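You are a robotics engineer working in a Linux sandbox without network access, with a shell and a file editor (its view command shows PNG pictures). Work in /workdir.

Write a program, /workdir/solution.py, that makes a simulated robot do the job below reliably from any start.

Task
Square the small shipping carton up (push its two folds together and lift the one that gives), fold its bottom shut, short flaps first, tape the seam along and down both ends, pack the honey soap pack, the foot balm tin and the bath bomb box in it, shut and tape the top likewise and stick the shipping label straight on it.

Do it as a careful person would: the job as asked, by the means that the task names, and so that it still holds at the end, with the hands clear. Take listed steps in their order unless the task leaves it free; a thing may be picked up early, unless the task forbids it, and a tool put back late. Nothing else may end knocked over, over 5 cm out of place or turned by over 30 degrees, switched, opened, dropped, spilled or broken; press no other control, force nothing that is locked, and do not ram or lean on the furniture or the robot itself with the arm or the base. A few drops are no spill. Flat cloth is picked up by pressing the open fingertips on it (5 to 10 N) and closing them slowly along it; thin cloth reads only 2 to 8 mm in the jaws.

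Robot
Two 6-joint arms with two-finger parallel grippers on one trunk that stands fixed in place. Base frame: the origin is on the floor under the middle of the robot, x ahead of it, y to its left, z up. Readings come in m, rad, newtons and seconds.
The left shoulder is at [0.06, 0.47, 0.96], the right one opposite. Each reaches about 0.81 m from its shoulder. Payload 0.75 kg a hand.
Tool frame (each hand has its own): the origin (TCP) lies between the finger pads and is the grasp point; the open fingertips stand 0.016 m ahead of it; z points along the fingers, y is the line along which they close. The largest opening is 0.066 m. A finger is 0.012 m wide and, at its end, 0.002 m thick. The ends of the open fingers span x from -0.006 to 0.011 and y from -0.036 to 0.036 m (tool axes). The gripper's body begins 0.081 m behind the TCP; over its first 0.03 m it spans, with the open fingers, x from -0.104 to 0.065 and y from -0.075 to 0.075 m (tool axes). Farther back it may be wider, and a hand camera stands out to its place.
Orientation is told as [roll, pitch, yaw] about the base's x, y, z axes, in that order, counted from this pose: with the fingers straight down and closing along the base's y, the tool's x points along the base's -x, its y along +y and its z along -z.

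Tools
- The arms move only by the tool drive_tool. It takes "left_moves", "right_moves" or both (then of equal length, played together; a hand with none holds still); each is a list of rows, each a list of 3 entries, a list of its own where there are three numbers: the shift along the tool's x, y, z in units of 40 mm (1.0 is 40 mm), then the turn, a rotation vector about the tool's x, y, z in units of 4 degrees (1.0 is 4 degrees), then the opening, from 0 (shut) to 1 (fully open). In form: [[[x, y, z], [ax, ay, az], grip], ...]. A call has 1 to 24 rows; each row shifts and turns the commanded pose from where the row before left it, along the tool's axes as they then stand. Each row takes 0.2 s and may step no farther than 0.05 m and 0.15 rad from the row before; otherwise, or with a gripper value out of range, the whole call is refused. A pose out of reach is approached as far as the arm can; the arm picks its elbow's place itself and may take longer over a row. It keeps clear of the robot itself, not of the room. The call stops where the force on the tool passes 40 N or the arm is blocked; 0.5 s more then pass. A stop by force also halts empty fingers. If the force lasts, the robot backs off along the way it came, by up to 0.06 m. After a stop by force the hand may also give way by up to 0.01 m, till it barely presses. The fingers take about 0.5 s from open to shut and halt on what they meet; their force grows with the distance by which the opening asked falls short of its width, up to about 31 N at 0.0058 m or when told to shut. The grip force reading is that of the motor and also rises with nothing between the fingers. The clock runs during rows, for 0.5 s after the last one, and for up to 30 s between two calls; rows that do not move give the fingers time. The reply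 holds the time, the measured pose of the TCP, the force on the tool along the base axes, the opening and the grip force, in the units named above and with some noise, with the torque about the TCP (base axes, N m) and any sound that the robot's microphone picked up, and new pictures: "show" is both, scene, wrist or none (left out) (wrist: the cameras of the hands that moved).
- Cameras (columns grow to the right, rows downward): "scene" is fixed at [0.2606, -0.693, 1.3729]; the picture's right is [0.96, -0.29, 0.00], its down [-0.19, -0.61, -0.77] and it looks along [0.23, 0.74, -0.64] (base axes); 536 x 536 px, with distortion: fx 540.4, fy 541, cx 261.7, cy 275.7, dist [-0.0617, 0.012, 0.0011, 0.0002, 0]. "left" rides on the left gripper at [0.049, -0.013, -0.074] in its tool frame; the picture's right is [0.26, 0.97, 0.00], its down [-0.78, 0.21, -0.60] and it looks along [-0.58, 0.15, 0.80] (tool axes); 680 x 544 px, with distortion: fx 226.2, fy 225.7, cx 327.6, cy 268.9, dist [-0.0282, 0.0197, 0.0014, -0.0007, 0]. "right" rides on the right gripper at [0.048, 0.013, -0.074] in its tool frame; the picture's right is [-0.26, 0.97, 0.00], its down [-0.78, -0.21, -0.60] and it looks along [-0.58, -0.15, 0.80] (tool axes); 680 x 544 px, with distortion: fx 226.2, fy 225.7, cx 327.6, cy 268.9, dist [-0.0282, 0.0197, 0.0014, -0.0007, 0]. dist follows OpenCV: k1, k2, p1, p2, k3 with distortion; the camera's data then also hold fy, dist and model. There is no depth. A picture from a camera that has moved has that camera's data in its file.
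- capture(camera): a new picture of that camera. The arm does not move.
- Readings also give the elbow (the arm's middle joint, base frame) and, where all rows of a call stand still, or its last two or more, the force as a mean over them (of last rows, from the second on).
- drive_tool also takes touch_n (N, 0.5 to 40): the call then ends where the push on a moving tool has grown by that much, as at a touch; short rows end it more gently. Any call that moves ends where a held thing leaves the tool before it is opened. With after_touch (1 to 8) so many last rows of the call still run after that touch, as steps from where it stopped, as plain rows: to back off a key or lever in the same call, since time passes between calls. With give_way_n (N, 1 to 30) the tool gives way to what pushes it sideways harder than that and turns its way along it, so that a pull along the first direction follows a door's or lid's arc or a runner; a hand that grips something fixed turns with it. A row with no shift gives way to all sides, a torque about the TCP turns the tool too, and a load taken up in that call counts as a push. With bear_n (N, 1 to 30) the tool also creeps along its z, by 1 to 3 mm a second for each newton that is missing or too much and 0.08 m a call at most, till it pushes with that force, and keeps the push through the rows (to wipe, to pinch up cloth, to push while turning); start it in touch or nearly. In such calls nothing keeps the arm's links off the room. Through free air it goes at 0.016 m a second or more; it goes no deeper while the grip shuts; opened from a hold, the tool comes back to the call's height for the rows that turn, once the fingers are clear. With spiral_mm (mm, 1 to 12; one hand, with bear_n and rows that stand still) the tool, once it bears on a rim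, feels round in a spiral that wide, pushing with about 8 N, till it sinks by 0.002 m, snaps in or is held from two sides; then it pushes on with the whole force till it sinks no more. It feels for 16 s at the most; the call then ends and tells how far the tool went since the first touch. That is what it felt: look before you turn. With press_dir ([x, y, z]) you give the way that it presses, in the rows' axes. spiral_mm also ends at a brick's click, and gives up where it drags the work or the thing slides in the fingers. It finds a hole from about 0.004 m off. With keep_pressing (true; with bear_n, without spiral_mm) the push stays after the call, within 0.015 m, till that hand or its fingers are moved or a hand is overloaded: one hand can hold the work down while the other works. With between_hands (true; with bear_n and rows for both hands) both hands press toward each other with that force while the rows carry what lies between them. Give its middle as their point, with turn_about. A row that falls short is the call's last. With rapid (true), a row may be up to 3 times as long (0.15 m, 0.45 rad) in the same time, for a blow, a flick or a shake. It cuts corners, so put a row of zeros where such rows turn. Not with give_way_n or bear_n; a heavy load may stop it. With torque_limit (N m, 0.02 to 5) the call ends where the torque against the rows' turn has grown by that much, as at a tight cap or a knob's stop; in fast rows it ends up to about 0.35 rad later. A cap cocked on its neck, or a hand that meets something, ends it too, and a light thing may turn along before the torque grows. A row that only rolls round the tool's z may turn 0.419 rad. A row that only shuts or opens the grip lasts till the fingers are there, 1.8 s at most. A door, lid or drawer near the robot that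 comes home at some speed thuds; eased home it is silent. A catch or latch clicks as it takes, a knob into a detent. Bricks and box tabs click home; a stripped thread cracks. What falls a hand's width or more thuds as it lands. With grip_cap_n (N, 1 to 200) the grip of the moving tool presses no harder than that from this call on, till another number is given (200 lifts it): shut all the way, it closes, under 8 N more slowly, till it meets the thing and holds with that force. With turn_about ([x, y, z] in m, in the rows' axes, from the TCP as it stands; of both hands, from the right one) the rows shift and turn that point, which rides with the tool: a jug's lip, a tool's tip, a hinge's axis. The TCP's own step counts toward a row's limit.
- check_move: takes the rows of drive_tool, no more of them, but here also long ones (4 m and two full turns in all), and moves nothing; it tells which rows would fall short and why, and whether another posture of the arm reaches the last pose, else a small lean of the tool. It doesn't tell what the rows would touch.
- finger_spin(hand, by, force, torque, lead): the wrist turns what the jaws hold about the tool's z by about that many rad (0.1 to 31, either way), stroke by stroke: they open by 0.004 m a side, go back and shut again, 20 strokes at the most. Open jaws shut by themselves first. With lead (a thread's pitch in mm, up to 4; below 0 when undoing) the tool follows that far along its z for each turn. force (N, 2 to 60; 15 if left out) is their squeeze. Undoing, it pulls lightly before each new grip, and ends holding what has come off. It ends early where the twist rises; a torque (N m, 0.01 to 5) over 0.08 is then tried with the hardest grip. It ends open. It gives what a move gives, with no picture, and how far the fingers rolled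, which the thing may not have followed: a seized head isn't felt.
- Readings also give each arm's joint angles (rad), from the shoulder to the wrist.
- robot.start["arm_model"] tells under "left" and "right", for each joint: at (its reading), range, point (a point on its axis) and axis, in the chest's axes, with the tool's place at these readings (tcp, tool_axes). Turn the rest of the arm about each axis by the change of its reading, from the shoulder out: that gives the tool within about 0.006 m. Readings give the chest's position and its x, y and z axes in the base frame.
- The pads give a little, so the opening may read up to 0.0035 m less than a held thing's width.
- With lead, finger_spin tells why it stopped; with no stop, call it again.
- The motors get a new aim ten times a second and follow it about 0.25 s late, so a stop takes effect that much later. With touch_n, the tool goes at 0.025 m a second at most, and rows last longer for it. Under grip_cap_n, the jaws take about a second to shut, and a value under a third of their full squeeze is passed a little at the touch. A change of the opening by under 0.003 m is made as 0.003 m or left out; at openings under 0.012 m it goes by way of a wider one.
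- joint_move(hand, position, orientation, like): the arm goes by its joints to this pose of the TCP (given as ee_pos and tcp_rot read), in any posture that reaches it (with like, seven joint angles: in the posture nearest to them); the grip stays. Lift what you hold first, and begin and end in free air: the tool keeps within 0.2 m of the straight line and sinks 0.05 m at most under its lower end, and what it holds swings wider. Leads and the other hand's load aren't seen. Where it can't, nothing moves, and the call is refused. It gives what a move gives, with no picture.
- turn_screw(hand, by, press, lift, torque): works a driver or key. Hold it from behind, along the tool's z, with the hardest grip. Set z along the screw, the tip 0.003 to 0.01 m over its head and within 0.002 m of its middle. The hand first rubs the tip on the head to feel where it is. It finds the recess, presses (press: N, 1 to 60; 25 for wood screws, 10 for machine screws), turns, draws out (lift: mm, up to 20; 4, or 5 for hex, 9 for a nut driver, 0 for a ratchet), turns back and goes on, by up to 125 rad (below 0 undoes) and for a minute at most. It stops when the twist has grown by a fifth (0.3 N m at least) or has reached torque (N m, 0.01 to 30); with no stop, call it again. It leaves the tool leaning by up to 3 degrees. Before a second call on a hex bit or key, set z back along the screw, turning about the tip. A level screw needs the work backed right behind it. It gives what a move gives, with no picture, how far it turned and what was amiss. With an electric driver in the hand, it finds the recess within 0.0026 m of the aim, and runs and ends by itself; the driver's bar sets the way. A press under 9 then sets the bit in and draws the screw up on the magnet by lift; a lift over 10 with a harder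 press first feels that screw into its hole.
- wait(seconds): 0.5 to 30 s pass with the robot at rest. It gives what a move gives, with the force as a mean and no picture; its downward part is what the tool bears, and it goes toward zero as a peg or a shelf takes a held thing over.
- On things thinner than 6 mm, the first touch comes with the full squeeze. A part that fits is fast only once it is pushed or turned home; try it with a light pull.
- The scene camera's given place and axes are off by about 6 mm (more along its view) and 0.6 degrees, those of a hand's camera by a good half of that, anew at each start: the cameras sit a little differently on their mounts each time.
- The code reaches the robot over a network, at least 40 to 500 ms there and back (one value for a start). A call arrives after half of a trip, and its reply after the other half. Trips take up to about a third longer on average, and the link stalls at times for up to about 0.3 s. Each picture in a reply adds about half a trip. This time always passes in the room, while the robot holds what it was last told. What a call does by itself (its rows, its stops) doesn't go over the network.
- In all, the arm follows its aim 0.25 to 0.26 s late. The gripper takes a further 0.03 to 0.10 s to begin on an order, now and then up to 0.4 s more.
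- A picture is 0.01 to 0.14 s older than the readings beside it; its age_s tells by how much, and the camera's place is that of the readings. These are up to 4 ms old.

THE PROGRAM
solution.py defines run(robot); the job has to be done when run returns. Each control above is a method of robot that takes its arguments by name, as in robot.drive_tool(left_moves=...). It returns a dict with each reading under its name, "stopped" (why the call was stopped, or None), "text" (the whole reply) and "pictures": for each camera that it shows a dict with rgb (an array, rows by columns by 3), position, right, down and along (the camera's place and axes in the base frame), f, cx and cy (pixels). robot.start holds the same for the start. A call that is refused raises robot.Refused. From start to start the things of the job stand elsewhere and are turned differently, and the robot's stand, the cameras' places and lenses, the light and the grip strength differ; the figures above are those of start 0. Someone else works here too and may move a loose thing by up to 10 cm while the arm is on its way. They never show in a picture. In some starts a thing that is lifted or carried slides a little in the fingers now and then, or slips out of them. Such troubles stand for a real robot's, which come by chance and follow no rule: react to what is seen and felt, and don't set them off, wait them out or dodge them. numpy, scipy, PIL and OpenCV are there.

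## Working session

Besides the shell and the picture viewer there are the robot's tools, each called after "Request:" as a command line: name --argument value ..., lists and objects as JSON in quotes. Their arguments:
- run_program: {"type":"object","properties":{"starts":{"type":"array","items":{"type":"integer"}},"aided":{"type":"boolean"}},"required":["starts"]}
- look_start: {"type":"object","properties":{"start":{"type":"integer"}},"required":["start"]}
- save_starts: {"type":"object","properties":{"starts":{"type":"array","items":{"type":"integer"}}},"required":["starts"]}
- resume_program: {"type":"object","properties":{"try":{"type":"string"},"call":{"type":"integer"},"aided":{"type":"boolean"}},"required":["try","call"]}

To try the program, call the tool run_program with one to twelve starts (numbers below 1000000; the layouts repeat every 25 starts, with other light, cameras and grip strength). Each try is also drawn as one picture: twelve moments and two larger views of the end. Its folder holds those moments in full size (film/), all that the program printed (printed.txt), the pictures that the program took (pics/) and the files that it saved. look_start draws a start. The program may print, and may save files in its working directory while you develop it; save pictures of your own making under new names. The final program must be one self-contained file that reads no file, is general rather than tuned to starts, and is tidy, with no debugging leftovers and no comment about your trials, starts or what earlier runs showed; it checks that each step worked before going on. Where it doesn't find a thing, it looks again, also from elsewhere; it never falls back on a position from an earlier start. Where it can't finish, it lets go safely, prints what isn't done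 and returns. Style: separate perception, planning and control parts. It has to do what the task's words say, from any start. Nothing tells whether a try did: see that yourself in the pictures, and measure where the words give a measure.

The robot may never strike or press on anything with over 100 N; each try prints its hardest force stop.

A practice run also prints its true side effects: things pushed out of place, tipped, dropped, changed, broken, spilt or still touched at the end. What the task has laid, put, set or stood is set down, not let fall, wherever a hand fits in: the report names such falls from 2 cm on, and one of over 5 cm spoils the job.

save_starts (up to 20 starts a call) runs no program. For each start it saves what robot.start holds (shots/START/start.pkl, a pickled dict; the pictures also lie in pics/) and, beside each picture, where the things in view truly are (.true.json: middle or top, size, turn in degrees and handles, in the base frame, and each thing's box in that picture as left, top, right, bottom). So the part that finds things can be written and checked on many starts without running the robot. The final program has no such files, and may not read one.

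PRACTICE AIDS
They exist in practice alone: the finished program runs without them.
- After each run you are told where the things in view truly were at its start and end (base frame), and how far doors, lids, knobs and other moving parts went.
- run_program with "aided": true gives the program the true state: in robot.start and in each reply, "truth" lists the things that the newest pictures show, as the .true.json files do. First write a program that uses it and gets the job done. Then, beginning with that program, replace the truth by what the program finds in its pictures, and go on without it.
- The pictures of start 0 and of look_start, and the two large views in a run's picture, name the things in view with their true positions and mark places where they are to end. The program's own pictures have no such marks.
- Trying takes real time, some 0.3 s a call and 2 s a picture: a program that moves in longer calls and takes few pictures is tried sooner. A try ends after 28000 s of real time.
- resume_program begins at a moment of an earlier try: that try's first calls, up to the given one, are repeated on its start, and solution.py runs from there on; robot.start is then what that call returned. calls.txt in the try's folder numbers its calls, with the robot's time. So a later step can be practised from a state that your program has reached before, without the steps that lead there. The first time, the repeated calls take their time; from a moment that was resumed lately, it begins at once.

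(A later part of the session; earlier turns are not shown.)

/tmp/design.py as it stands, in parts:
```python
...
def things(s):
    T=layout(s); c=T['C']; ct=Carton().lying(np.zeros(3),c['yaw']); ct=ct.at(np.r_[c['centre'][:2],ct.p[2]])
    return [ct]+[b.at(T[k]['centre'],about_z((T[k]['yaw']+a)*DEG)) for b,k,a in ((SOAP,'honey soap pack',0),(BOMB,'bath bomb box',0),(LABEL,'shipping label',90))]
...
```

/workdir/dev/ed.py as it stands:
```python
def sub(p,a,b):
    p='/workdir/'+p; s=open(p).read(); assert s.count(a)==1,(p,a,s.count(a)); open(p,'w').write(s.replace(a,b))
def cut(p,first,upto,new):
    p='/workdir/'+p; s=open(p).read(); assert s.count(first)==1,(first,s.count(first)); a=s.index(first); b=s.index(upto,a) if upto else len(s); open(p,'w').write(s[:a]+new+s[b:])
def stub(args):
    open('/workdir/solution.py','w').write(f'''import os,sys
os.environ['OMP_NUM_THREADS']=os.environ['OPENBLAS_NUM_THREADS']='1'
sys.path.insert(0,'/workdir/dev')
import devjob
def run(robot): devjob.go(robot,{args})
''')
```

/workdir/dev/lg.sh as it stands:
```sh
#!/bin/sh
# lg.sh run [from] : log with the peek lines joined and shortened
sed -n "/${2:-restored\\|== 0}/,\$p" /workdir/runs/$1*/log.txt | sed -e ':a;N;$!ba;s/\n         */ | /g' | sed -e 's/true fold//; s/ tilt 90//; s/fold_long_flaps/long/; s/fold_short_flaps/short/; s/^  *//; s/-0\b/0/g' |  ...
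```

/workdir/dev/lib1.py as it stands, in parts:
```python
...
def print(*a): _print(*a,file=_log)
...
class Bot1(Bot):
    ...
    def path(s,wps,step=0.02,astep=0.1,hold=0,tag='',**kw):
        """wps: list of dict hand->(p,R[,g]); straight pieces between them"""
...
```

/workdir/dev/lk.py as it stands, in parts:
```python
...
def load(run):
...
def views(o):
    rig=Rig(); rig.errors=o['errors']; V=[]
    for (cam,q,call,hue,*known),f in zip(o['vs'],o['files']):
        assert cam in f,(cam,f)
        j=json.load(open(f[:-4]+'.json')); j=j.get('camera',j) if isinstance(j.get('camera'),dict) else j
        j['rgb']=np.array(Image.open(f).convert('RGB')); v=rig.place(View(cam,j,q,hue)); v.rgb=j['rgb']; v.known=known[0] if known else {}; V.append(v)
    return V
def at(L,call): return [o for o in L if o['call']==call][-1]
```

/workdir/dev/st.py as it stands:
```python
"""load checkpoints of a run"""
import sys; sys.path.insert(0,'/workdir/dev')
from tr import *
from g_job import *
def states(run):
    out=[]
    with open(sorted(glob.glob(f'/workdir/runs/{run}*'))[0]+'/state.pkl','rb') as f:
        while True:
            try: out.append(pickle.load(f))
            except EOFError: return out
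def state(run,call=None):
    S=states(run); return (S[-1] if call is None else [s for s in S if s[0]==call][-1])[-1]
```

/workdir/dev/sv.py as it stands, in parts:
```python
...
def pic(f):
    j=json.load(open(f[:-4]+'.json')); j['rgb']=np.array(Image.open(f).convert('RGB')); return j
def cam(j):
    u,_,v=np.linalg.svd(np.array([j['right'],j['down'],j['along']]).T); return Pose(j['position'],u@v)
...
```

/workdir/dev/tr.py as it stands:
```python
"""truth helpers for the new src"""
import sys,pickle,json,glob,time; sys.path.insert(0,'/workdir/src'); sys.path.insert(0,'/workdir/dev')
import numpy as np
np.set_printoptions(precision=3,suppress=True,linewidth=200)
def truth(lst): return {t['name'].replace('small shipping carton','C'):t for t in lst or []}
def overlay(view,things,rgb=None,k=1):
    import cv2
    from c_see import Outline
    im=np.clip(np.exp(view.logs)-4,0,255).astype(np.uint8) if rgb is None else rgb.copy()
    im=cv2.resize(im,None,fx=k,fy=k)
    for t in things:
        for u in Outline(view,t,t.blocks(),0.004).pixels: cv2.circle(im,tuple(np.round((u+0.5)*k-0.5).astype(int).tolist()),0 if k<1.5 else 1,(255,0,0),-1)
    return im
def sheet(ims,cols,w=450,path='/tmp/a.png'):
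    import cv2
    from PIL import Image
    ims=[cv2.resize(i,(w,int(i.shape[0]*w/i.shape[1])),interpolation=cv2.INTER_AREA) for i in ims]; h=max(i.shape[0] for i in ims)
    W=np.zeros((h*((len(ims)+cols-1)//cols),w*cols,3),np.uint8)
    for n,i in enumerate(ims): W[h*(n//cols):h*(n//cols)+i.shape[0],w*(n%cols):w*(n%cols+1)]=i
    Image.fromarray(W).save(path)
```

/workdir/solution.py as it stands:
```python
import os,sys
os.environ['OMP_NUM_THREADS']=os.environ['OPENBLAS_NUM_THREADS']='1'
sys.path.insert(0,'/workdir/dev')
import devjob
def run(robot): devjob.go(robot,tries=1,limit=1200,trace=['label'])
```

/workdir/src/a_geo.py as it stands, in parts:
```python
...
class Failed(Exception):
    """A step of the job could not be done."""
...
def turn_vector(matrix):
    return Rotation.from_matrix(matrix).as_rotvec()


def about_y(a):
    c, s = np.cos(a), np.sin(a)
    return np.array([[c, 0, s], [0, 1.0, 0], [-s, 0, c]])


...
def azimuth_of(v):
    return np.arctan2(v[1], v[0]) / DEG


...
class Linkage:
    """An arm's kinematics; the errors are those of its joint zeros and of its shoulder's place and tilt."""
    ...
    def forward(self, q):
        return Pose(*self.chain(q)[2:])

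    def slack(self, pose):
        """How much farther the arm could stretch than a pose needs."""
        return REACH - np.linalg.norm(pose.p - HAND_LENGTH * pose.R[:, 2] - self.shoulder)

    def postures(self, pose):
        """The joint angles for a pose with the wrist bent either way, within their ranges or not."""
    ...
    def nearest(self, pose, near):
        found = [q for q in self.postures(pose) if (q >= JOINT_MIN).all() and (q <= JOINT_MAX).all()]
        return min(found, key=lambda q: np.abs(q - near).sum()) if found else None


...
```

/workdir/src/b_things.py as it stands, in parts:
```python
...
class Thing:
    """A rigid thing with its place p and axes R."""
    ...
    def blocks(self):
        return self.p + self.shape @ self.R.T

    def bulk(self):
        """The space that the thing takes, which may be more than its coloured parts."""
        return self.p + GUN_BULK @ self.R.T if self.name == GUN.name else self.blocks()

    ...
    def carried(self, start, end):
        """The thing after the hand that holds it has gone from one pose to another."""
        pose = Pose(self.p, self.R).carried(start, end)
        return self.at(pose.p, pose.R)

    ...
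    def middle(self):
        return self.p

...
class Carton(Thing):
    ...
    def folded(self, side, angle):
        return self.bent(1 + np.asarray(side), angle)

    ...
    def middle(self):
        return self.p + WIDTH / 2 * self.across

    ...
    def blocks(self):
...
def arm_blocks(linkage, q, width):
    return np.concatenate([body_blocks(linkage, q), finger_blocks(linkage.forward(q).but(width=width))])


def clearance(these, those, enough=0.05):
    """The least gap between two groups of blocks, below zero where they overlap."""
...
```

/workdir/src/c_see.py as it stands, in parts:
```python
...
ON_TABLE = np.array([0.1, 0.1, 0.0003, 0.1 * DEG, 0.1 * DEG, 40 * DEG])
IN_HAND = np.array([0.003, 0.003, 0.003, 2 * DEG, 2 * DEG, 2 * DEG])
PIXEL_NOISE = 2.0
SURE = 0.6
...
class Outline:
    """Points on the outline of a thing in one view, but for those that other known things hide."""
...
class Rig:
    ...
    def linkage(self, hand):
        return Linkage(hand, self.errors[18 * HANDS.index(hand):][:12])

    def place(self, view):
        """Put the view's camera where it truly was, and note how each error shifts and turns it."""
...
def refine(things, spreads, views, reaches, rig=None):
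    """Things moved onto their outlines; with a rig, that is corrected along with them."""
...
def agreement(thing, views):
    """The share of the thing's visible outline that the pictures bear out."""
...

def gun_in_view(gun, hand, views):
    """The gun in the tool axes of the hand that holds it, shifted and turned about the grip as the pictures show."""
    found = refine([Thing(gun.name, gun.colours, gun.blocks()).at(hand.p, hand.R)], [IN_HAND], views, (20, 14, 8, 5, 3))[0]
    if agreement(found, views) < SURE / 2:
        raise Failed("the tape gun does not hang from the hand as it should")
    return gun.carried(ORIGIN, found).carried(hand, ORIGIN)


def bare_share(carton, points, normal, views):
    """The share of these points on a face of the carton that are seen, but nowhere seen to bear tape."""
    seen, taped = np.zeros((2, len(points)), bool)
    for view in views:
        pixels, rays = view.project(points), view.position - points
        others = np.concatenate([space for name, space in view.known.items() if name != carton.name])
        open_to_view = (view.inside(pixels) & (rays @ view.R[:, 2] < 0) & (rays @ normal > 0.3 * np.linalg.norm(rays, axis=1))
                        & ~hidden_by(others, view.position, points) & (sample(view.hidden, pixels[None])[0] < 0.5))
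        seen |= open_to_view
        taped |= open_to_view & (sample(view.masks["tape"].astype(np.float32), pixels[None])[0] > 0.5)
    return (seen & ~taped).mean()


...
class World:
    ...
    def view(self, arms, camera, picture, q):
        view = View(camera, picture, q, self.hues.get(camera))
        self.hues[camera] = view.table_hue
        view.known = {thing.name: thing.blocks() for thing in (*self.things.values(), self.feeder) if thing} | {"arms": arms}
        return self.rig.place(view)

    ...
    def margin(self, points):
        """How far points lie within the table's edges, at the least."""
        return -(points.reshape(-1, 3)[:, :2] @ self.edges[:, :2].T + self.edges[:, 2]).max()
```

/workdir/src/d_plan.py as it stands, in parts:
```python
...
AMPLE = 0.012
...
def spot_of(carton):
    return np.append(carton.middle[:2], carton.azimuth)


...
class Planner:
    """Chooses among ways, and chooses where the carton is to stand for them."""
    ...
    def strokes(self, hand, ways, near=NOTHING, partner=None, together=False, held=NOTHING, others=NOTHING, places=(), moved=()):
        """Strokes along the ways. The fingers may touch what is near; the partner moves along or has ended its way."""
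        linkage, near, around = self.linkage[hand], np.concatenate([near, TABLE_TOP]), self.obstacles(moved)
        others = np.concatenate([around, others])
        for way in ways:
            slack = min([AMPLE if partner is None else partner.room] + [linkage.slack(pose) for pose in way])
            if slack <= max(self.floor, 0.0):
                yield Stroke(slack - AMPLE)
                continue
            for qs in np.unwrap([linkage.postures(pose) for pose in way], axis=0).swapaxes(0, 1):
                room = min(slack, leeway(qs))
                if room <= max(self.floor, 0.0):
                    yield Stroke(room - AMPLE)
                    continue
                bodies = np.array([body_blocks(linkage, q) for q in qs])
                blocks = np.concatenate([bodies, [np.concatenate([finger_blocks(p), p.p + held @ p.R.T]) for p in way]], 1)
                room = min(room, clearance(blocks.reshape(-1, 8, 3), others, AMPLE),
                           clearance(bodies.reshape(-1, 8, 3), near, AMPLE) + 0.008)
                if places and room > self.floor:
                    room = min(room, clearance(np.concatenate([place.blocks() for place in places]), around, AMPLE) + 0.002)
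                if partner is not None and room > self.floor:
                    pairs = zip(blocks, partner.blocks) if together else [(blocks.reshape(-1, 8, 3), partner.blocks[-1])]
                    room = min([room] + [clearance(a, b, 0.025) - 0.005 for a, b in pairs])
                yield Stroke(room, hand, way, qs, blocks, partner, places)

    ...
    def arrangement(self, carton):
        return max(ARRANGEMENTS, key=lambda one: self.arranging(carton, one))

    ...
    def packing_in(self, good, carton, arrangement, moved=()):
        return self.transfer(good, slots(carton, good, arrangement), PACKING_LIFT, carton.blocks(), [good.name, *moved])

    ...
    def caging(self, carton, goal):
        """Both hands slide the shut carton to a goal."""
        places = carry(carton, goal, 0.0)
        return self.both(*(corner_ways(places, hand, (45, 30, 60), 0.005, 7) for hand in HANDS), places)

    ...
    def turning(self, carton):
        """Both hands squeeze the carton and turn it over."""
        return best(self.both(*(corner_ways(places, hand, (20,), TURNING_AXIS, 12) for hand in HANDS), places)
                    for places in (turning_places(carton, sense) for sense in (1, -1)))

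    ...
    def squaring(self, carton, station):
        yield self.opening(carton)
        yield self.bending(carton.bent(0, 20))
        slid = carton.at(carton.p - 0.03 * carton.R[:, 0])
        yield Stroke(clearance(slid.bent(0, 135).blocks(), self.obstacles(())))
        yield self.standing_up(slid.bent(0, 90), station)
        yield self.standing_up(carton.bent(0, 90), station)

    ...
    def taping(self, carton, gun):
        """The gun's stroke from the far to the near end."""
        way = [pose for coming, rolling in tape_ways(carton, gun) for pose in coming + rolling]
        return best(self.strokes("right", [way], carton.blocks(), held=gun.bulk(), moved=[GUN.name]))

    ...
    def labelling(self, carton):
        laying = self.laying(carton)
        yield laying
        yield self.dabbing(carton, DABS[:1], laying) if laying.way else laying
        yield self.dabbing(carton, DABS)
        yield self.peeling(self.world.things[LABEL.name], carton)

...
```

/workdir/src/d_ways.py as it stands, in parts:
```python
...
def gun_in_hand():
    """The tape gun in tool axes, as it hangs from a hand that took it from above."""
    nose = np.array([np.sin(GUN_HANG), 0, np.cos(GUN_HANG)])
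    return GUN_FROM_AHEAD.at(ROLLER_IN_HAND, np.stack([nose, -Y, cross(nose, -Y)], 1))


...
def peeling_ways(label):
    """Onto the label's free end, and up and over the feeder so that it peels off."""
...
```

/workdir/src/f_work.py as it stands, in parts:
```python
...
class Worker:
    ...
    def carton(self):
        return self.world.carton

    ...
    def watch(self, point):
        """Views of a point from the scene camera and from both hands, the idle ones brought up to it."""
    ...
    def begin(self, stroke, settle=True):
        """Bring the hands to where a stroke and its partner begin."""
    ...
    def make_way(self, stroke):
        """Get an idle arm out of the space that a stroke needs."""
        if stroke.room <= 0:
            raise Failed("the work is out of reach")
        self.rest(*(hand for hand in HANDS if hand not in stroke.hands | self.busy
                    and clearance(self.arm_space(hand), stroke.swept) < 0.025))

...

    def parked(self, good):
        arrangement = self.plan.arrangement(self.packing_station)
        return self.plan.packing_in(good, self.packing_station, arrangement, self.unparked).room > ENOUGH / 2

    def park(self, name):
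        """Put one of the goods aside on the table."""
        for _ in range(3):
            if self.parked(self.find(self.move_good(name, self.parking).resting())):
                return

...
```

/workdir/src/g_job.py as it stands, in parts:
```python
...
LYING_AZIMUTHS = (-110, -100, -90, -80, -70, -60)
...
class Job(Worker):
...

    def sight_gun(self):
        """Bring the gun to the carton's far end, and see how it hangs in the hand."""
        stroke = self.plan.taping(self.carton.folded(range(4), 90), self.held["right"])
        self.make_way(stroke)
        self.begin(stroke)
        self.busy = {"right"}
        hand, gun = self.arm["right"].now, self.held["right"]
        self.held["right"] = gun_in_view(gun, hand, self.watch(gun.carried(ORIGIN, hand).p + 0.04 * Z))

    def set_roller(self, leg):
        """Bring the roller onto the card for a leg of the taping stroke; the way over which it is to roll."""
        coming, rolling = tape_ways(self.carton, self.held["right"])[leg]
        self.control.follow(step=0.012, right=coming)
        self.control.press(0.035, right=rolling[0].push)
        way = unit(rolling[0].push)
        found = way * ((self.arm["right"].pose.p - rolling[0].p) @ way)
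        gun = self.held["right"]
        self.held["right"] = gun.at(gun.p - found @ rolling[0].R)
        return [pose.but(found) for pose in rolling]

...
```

Request:
resume_program --try "068_start2" --call 972 --aided true

```text
start 2: the program ran to its end; ended at 1605 s after 213 calls; force stops 0; side effects: gift gun is still touched; picture: runs/071_start2/film.png
truly, at the start (base frame, m): small shipping carton middle [0.445, -0.145, 0.742], turned -90.0 degrees; honey soap pack middle [0.461, 0.181, 0.754], turned 15.0 degrees; small shipping carton inside top [0.4, -0.145, 0.818], turned -90.0 degrees; foot balm tin middle [0.426, 0.086, 0.756], turned -16.0 degrees; bath bomb box middle [0.329, 0.103, 0.761], turned 121.0 degrees; shipping label middle [0.585, 0.125, 0.815], turned -90.0 degrees; small shipping carton left bottom flap middle [0.36, -0.11, 0.748], turned to 0.0 degrees (shut 90.0, open 0.0); small shipping carton front bottom flap middle [0.356, -0.145, 0.742], turned to 0.0 degrees (shut 90.0, open 0.0); small shipping carton back bottom flap middle [0.356, -0.295, 0.751], turned to 0.0 degrees (shut 90.0, open 0.0); small shipping carton left wall middle [0.445, -0.11, 0.748], turned to 2.0 degrees (shut 90.0, open 0.0); small shipping carton back wall middle [0.445, -0.295, 0.751], turned to 178.0 degrees (shut 90.0, open 0.0); label feeder middle [0.611, 0.125, 0.777], turned -90.0 degrees; small shipping carton left top flap middle [0.53, -0.11, 0.748], turned to 0.0 degrees (shut 90.0, open 0.0); small shipping carton front top flap middle [0.534, -0.145, 0.742], turned to 0.0 degrees (shut 90.0, open 0.0); small shipping carton back top flap middle [0.534, -0.295, 0.751], turned to 0.0 degrees (shut 90.0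, open 0.0)
truly, at the end (base frame, m): small shipping carton middle [0.438, 0.103, 0.792], turned -29.0 degrees; bath bomb box middle [0.438, 0.048, 0.767], turned 157.0 degrees; shipping label middle [0.585, 0.125, 0.815], turned -90.0 degrees; blue tape gun middle [0.558, -0.097, 1.052], turned -133.0 degrees; small shipping carton front top flap middle [0.423, 0.076, 0.866], turned to 53.2 degrees (shut 90.0, open 0.0); small shipping carton back top flap middle [0.378, -0.005, 0.866], turned to 53.5 degrees (shut 90.0, open 0.0); small shipping carton right top flap middle [0.466, 0.0, 0.836], turned to 95.2 degrees (shut 90.0, open 0.0); small shipping carton left top flap middle [0.336, 0.07, 0.835], turned to 95.8 degrees (shut 90.0, open 0.0); small shipping carton right wall middle [0.499, -0.018, 0.792], turned to 90.5 degrees (shut 90.0, open 0.0); small shipping carton back wall middle [0.363, -0.032, 0.792], turned to 89.5 degrees (shut 90.0, open 0.0); small shipping carton left wall middle [0.302, 0.089, 0.792], turned to 90.5 degrees (shut 90.0, open 0.0); label feeder middle [0.611, 0.125, 0.777], turned -90.0 degrees; small shipping carton front bottom flap middle [0.42, 0.069, 0.742], turned to 90.0 degrees (shut 90.0, open 0.0); small shipping carton left bottom flap middle [0.336, 0.07, 0.745], turned to 89.7 degrees (shut 90.0, open 0.0); leaflet middle [0.824, -0.22, 0.873], turned -90.0 degrees
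truly, parts that move: small shipping carton left bottom flap turns from 90 (shut) to 0 (open) degrees: 0 at the start, 0 to 96.4 on the way, 89.7 at the end; small shipping carton front bottom flap turns from 90 (shut) to 0 (open) degrees: 0 at the start, 0 to 90.7 on the way, 90 at the end; small shipping carton back bottom flap turns from 90 (shut) to 0 (open) degrees: 0 at the start, 0 to 90.7 on the way, 90 at the end; small shipping carton left wall turns from 90 (shut) to 0 (open) degrees: 2 at the start, 2 to 92.1 on the way, 90.5 at the end; small shipping carton back wall turns from 90 (shut) to 0 (open) degrees: 178 at the start, 87.9 to 178 on the way, 89.5 at the end; small shipping carton left top flap turns from 90 (shut) to 0 (open) degrees: 0 at the start, 0 to 159 on the way, 95.8 at the end; small shipping carton front top flap turns from 90 (shut) to 0 (open) degrees: 0 at the start, -72.4 to 90.6 on the way, 53.2 at the end; small shipping carton back top flap turns from 90 (shut) to 0 (open) degrees: 0 at the start, -36.2 to 90.7 on the way, 53.5 at the end
gave up at tape the seam of the top
```

```bash
cd /workdir; sh dev/lg.sh 071 "== 11" 200 | grep -v "fetch_gun:" | head -20;  sh dev/lg.sh 071 "restored" 200 | grep "==\|ready\|flap seen" | head -20
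```

```text
== 11 tape the seam of the top #1163 t1570 cpu12
confirm #1169 t1578 tape gun [482 -556 769] 5 err[0 0 0] yaw 5.0 tilt 0 agree 0.83 0s
ready for fetch_gun #1170 right room 12 
!! FAILED the tape gun does not hang from the hand as it should gun_in_view:344 < call:79 < sight_gun:162 < tape:188 #1185
== end #1185 t1604 cpu13
== 9 fold the short flaps of the top #972 t1302 cpu1
ready for hook #990 left room 12 
flap seen at 98.0
ready for hook #1040 right room 12 
flap seen at 92.0
== 10 fold the long flaps of the top #1070 t1441 cpu6
ready for bring #1080 left room 10 to [400 30 790] -28
ready for long #1112 left room 12 
== 11 tape the seam of the top #1163 t1570 cpu12
ready for fetch_gun #1170 right room 12 
== end #1185 t1604 cpu13
```

```bash
cd /workdir && export OMP_NUM_THREADS=1; cat > /tmp/k7.py <<'EOF'
import sys; sys.path.insert(0,'/workdir/dev')
from sv import *
from st import state
S=state('071',1170); w=S['world']; plan=Planner(w); St=pickle.load(open('/workdir/shots/2/start.pkl','rb'))
files=sorted(glob.glob('/workdir/runs/071_start2/pics/*.png'),key=lambda p:int(os.path.basename(p).split('_')[0]))[-3:]
g0=gun_in_hand(); k=plan.taping(w.carton.folded(range(4),90),g0); Q={}
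for f in files[1:]:
    c=f[:-4].split('_')[-1]; L=Linkage(c); mount=cam(St['pictures'][c]).carried(L.forward(np.delete(St[c+'_joint angles'],2)),ORIGIN)
    Q[c]=L.nearest(ORIGIN.carried(mount,cam(pic(f))),k.postures[0] if c=='right' else REST)
arms=np.concatenate([arm_blocks(plan.linkage[h],Q[h],0.022 if h=='right' else OPEN) for h in HANDS])
V=[w.view(arms,f[:-4].split('_')[-1],pic(f),Q.get(f[:-4].split('_')[-1])) for f in files]
hand=plan.linkage['right'].forward(Q['right'])
found=refine([Thing(g0.name,g0.colours,g0.blocks()).at(hand.p,hand.R)],[IN_HAND],V,(20,14,8,5,3))[0]
print([round(agreement(found,[v]),2) for v in V],[len(Outline(v,found,found.blocks()).pixels) for v in V],(found.p-hand.p)@hand.R*1e3,turn_vector(hand.R.T@found.R)/DEG)
pickle.dump((V,hand,[pic(f)['rgb'] for f in files]),open('/tmp/g71.pkl','wb'))
sheet([overlay(v,[found],pic(f)['rgb']) for v,f in zip(V,files)],3,520)
EOF
python3 /tmp/k7.py
```

```text
[np.float64(0.13), np.float64(0.03), np.float64(0.12)] [59, 164, 35] [-0.598  2.108  1.104] [ 2.485  2.095 -3.539]
```

View /tmp/a.png

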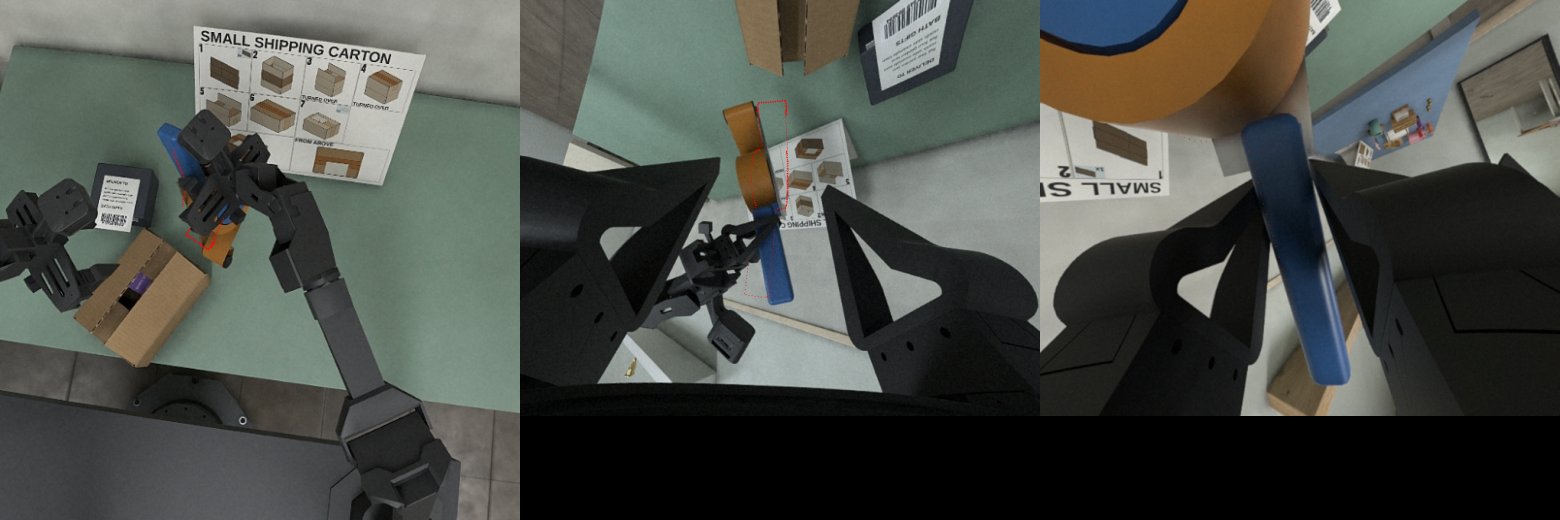

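```bash
cd /workdir && export OMP_NUM_THREADS=1 && cat > /tmp/e.py <<'EOF'
from ed import *
cut('src/c_see.py','def gun_in_view','def bare_share','''def gun_in_view(gun, hand, views):
    """The gun in the tool axes of the hand that holds it, as the pictures show it to have swung between the jaws."""
    guesses = [Thing(gun.name, gun.colours, gun.blocks()).at(hand.p, hand.R @ about_y(a * DEG)) for a in range(-35, 36, 7)]
    found = max((refine([guess], [IN_HAND], views, (14, 10, 7, 5, 3))[0] for guess in guesses),
                key=lambda one: agreement(one, views))
    if agreement(found, views) < SURE / 2:
        raise Failed("the tape gun does not hang from the hand as it should")
    return gun.carried(ORIGIN, found).carried(hand, ORIGIN)


''')
sub('src/c_see.py','IN_HAND = np.array([0.003, 0.003, 0.003, 2 * DEG, 2 * DEG, 2 * DEG])','IN_HAND = np.array([0.003, 0.003, 0.003, 3 * DEG, 3 * DEG, 3 * DEG])')
EOF
PYTHONPATH=dev python3 /tmp/e.py; cat > /tmp/k8.py <<'EOF'
import sys; sys.path.insert(0,'/workdir/dev')
from lk import *
V,hand,rgb=pickle.load(open('/tmp/g71.pkl','rb')); cases=[('071',V,hand,[0.558,-0.097,1.052])]
for run in ('068_start2','070_start1','070_start5'):
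    for o in load(run):
        if o['name']=='gun_in_view': cases.append((run,views(o),o['args'][1],o['truth']['blue tape gun']['centre']))
for run,W,hand,c in cases:
    g0=gun_in_hand(); t0=time.time(); h=gun_in_view(g0,hand,W); g=h.carried(ORIGIN,hand)
    print(run,((g.p+g.R@[-.1415,.0505,0]-c)*1e3).round(),'turn',(turn_vector(h.R@g0.R.T)/DEG).round(),'roller',(h.p*1e3).round(),[round(float(agreement(g,[v])),2) for v in W],round(time.time()-t0,1))
    if run=='071': sheet([overlay(v,[g],r) for v,r in zip(W,rgb)],3,520)
EOF
python3 /tmp/k8.py; sh dev/lg.sh 071 "== 11" 200 | grep "fetch_gun:"; sed -n '/^1174 /,/^1185 /p' runs/071_start2/calls.txt | tr '\n' ';'
```

```text
071 [-1. -5. -2.] turn [ 3. 19.  2.] roller [185.  33.  62.] [0.73, 0.89, 0.29] 2.7
068_start2 [ 2. -0. -7.] turn [-1. 11. -0.] roller [179.  32.  91.] [0.75, 0.0, 0.36] 3.0
070_start1 [ 7. -2. -4.] turn [0. 5. 1.] roller [170.  34. 105.] [0.76, 0.0, 0.24] 2.9
070_start5 [-0. -3. -0.] turn [ 5. -7.  5.] roller [147.  33. 134.] [0.41, 0.47, 0.28] 2.8
070_start5 [ 3. -1. -5.] turn [ 0. -0. -1.] roller [166.  29. 120.] [0.55, 0.15, 0.44] 2.7
fetch_gun:135 #1171 R[431 -580 762] lag[0 1 0] a0.3 w46.1 F[0 0 1]
fetch_gun:136 #1172 R[430 -580 761] lag[0 0 1] a0.3 w21.8 F[1 0 6]
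fetch_gun:139 #1173 R[429 -580 840] lag[2 0 2] a0.4 w21.8 F[0 1 -6]
fetch_gun:141 #1174 R[430 -580 1023] lag[0 1 -1] a0.2 w21.8 F[1 -1 -7]
1174 1590.3 s drive_tool;1175 1592.3 s joint_move;1176 1595.9 s joint_move;1177 1596.8 s drive_tool;1178 1598.0 s drive_tool;1179 1599.1 s drive_tool;1180 1601.4 s joint_move;1181 1602.3 s drive_tool;1182 1603.6 s wait;1183 1603.8 s capture;1184 1604.2 s capture;1185 1604.7 s capture;
```

```bash
cd /workdir && export OMP_NUM_THREADS=1 && cat > /tmp/e.py <<'EOF'
from ed import *
cut('src/g_job.py','    def sight_gun(self):','    def set_roller','''    def sight_gun(self):
        """Bring the gun upright to the carton's far end, and see how it hangs in the hand."""
        for _ in range(3):
            gun = self.held["right"]
            stroke = self.plan.taping(self.carton.folded(range(4), 90), gun)
            self.make_way(stroke)
            self.begin(stroke)
            self.busy, hand = {"right"}, self.arm["right"].now
            self.held["right"] = gun_in_view(gun, hand, self.watch(gun.carried(ORIGIN, hand).p + 0.04 * Z))
            if np.linalg.norm(self.held["right"].p - gun.p) < 0.02:
                return
        raise Failed("the tape gun does not stay put in the hand")

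''')
cut('src/f_work.py','    def parked(self, good):','    def park(','''    def parked(self, good):
        """Whether one of the goods lies beside the carton's stations, where it can be packed from."""
        station = self.packing_station
        return (good.p[1] > station.middle[1] + 0.18
                and self.plan.packing_in(good, station, self.plan.arrangement(station), self.unparked).room > ENOUGH / 2)

''')
EOF
PYTHONPATH=dev python3 /tmp/e.py; cat dev/top.py | head -12; cat > /tmp/k9.py <<'EOF'
import sys; sys.path.insert(0,'/workdir/dev')
from st import *
for n in (16,23):
    w,arr,S,P=pickle.load(open(f'/tmp/w{n}.pkl','rb')); p=Planner(w); c=w.carton
    g,room=p.station(c,lambda c:p.squaring(c,S),LYING_AZIMUTHS); print(n,spot_of(c),'->',spot_of(g),room,'edge',-w.margin(np.array([0,-0.2,0])),'leaflet',w.leaflet.p,{k:t.p.round(2) for k,t in w.things.items()})
    print(' clear now',{k:round(clearance(c.blocks(),t.bulk()),3) for k,t in w.things.items()},clearance(c.blocks(),p.fixed),[round(k.room,3) for k in p.squaring(c,S)])
EOF
python3 /tmp/k9.py
```

```text
"""top view drawings"""
import sys; sys.path.insert(0,'/workdir/dev')
from worlds import *
K=420
def px(p): return np.stack([(0.55-p[...,1])*K,(0.95-p[...,0])*K],-1)
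def draw(im,blocks,col,fill=False):
    for b in blocks:
        h=cv2.convexHull(px(b).astype(np.int32))
        cv2.fillConvexPoly(im,h,col) if fill else cv2.polylines(im,[h],True,col,1)
def top(w,title='',extra=()):
    im=np.full((int(0.85*K),int(1.3*K),3),255,np.uint8)
    yy,xx=np.meshgrid(0.55-np.arange(im.shape[1])/K,0.95-np.arange(im.shape[0])/K)
16 [  0.403  -0.249 -75.   ] -> [  0.36   -0.185 -94.5  ] 0.00959520011531767 edge 0.2799999999999999 leaflet [ 0.831 -0.22   0.74 ] {'carton': array([ 0.38, -0.18,  0.74]), 'honey soap pack': array([0.49, 0.37, 0.75]), 'foot balm tin': array([0.39, 0.37, 0.76]), 'bath bomb box': array([0.49, 0.27, 0.76]), 'tape gun': array([ 0.65, -0.48,  0.77]), 'label': array([0.56, 0.2 , 0.82])}
 clear now {'carton': np.float64(-0.004), 'honey soap pack': 0.05, 'foot balm tin': 0.05, 'bath bomb box': 0.05, 'tape gun': np.float64(-0.002), 'label': 0.05} 0.05 [np.float64(-0.047), np.float64(-0.015), np.float64(0.027), np.float64(0.006), -1.0]
23 [  0.289  -0.343 -90.   ] -> [   0.33     0.025 -101.5  ] 0.00959520011531756 edge 0.18999999999999995 leaflet [ 0.693 -0.308  0.74 ] {'carton': array([ 0.29, -0.27,  0.74]), 'honey soap pack': array([0.57, 0.37, 0.75]), 'foot balm tin': array([0.49, 0.42, 0.76]), 'bath bomb box': array([0.44, 0.5 , 0.76]), 'tape gun': array([ 0.58, -0.6 ,  0.77]), 'label': array([ 0.51, -0.09,  0.82])}
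 clear now {'carton': np.float64(-0.004), 'honey soap pack': 0.05, 'foot balm tin': 0.05, 'bath bomb box': 0.05, 'tape gun': np.float64(-0.011), 'label': 0.05} 0.03776507549462493 [np.float64(-0.014), np.float64(0.008), np.float64(-0.006), -1.0, -1.0]
```

```bash
cd /workdir && export OMP_NUM_THREADS=1 && cat > /tmp/e.py <<'EOF'
from ed import *
sub('src/d_plan.py','''                    room = min(room, clearance(np.concatenate([place.blocks() for place in places]), around, AMPLE) + 0.002)
''','''                    allowance = max(0.002, 0.008 - clearance(places[0].blocks(), around, AMPLE))
                    room = min(room, clearance(np.concatenate([place.blocks() for place in places]), around, AMPLE) + allowance)
''')
EOF
PYTHONPATH=dev python3 /tmp/e.py; python3 dev/dry.py 6 16 23 14 2>&1 | cut -c1-330 | sed 's/ | | |.*//'; cat > /tmp/k9.py <<'EOF'
import sys; sys.path.insert(0,'/workdir/dev')
from st import *
def L(n):
    w,arr,S,P=pickle.load(open(f'/tmp/w{n}.pkl','rb')); p=Planner(w); c=w.carton
    print(n,spot_of(c),'edge %.2f'%-w.margin(np.array([0,-0.2,0])),'leaflet',w.leaflet.p[:2],{k[:5]:t.p[:2].round(2).tolist() for k,t in w.things.items()},'feeder az %.0f'%azimuth_of(w.feeder.R[:,0])); return w,p,c,S,P
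w,p,c,S,P=L(3); print([round(k.room,3) for k in p.labelling(c)]); g,room=p.station(c,p.labelling,(-45,-30,-15,0)); print(spot_of(g),room,[round(k.room,3) for k in p.labelling(g)])
print('slack',[round(p.linkage['left'].slack(x),3) for x in next(peeling_ways(w.things['label']))])
w,p,c,S,P=L(14); g,room=p.station(c,lambda c:iter([p.turning(c)]),(-65,-50,-35,-20)); print(spot_of(g),room,p.turning(c).room,p.caging(c,c).room,p.caging(g,g).room)
w,p,c,S,P=L(17)
EOF
python3 /tmp/k9.py
```

```text
6 OK cpu 25 sim 1332 S(42,-2,-45) P(38,2,-60) | ho(49,22) ba(37,25) fo(37,-3) fo(59,25) | drag(36,-33,-93) drag(37,-25,-93) | lug(42,-2,-45) | | lug(43,-3,-34) | | clamp(43,-3,-104) | lug(43,-2,-42) two(43,-2,-42) lug(38,2,-60) ho(34,3) fo(36,-2) ba(42,1) | | lug(40,-1,-32) | | clamp(41,-9,-30) | |
16 OK cpu 28 sim 1317 S(41,-2,-65) P(41,4,-45) | ho(49,37) fo(39,37) ba(37,5) ba(49,27) | drag(36,-19,-75) drag(33,-21,-94) drag(36,-19,-94) | lug(41,-2,-65) | | lug(43,-3,-36) | | clamp(43,-3,-106) | lug(40,4,-27) two(40,4,-27) ho(36,3) fo(41,0) lug(41,4,-45) ba(45,5) | | lug(41,3,-28)
14 OK cpu 19 sim 1307 S(39,-2,-50) P(37,1,-45) | ho(49,35) ba(59,35) fo(37,5) fo(39,35) | drag(35,-27,-102) | lug(39,-2,-50) | | lug(40,-4,-33) | | clamp(40,-4,-103) | lug(40,2,-44) two(40,2,-44) lug(37,1,-45) ho(32,2) fo(41,2) ba(36,-3) | | lug(39,-2,-33) | | clamp(38,-12,-30) | |
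23 FAIL stick the label on: the carton cannot be brought into reach bring:249<label:256 carton(36,-17,-44) cpu 55 sim 1273 S(34,1,-35) P(33,2,-50) | fo(49,42) ho(57,37) ba(44,50) | drag(32,-35,-102) drag(33,2,-102) |18s lug(34,1,-35) | | lug(34,1,-25) | | clamp(34,4,-51) clamp(34,4,-121) | lug(38,7,-44) two(38,7,-44) ho(33,8) fo
3 [  0.405   0.035 -28.   ] edge 0.28 leaflet [ 0.779 -0.29 ] {'carto': [0.37, -0.03], 'tape ': [0.64, -0.62], 'label': [0.64, 0.1]} feeder az 27
[0.012, 0.012, 0.012, np.float64(-0.015)]
[  0.405   0.035 -28.   ] -0.014696975745944963 [0.012, 0.012, 0.012, np.float64(-0.015)]
slack [np.float64(0.007), np.float64(0.005), np.float64(-0.001), np.float64(-0.0), np.float64(-0.0), np.float64(-0.002), np.float64(-0.003), np.float64(-0.002)]
14 [  0.375  -0.115 -30.   ] edge 0.23 leaflet [ 0.696 -0.234] {'carto': [0.34, -0.18], 'tape ': [0.63, -0.57], 'label': [0.39, -0.08]} feeder az 18
[  0.37  -0.11 -38.  ] -0.002836489458333376 -0.012435242919994172 0.012 0.012
17 [  0.37   0.02 -45.  ] edge 0.24 leaflet [ 0.717 -0.069] {'carto': [0.32, -0.03], 'foot ': [0.56, 0.06], 'bath ': [0.59, 0.4], 'tape ': [0.63, -0.62], 'label': [0.53, 0.17]} feeder az -1
```

```bash
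cd /workdir && wc -l src/* && ls runs | tail -5 && cat solution.py
```

```text
      0 src/__pycache__
    170 src/a_geo.py
    245 src/b_things.py
    443 src/c_see.py
    433 src/d_plan.py
    331 src/d_ways.py
    216 src/e_ctl.py
    249 src/f_work.py
    334 src/g_job.py
      5 src/head.txt
   2426 totalwc: src/__pycache__: Is a directory
```

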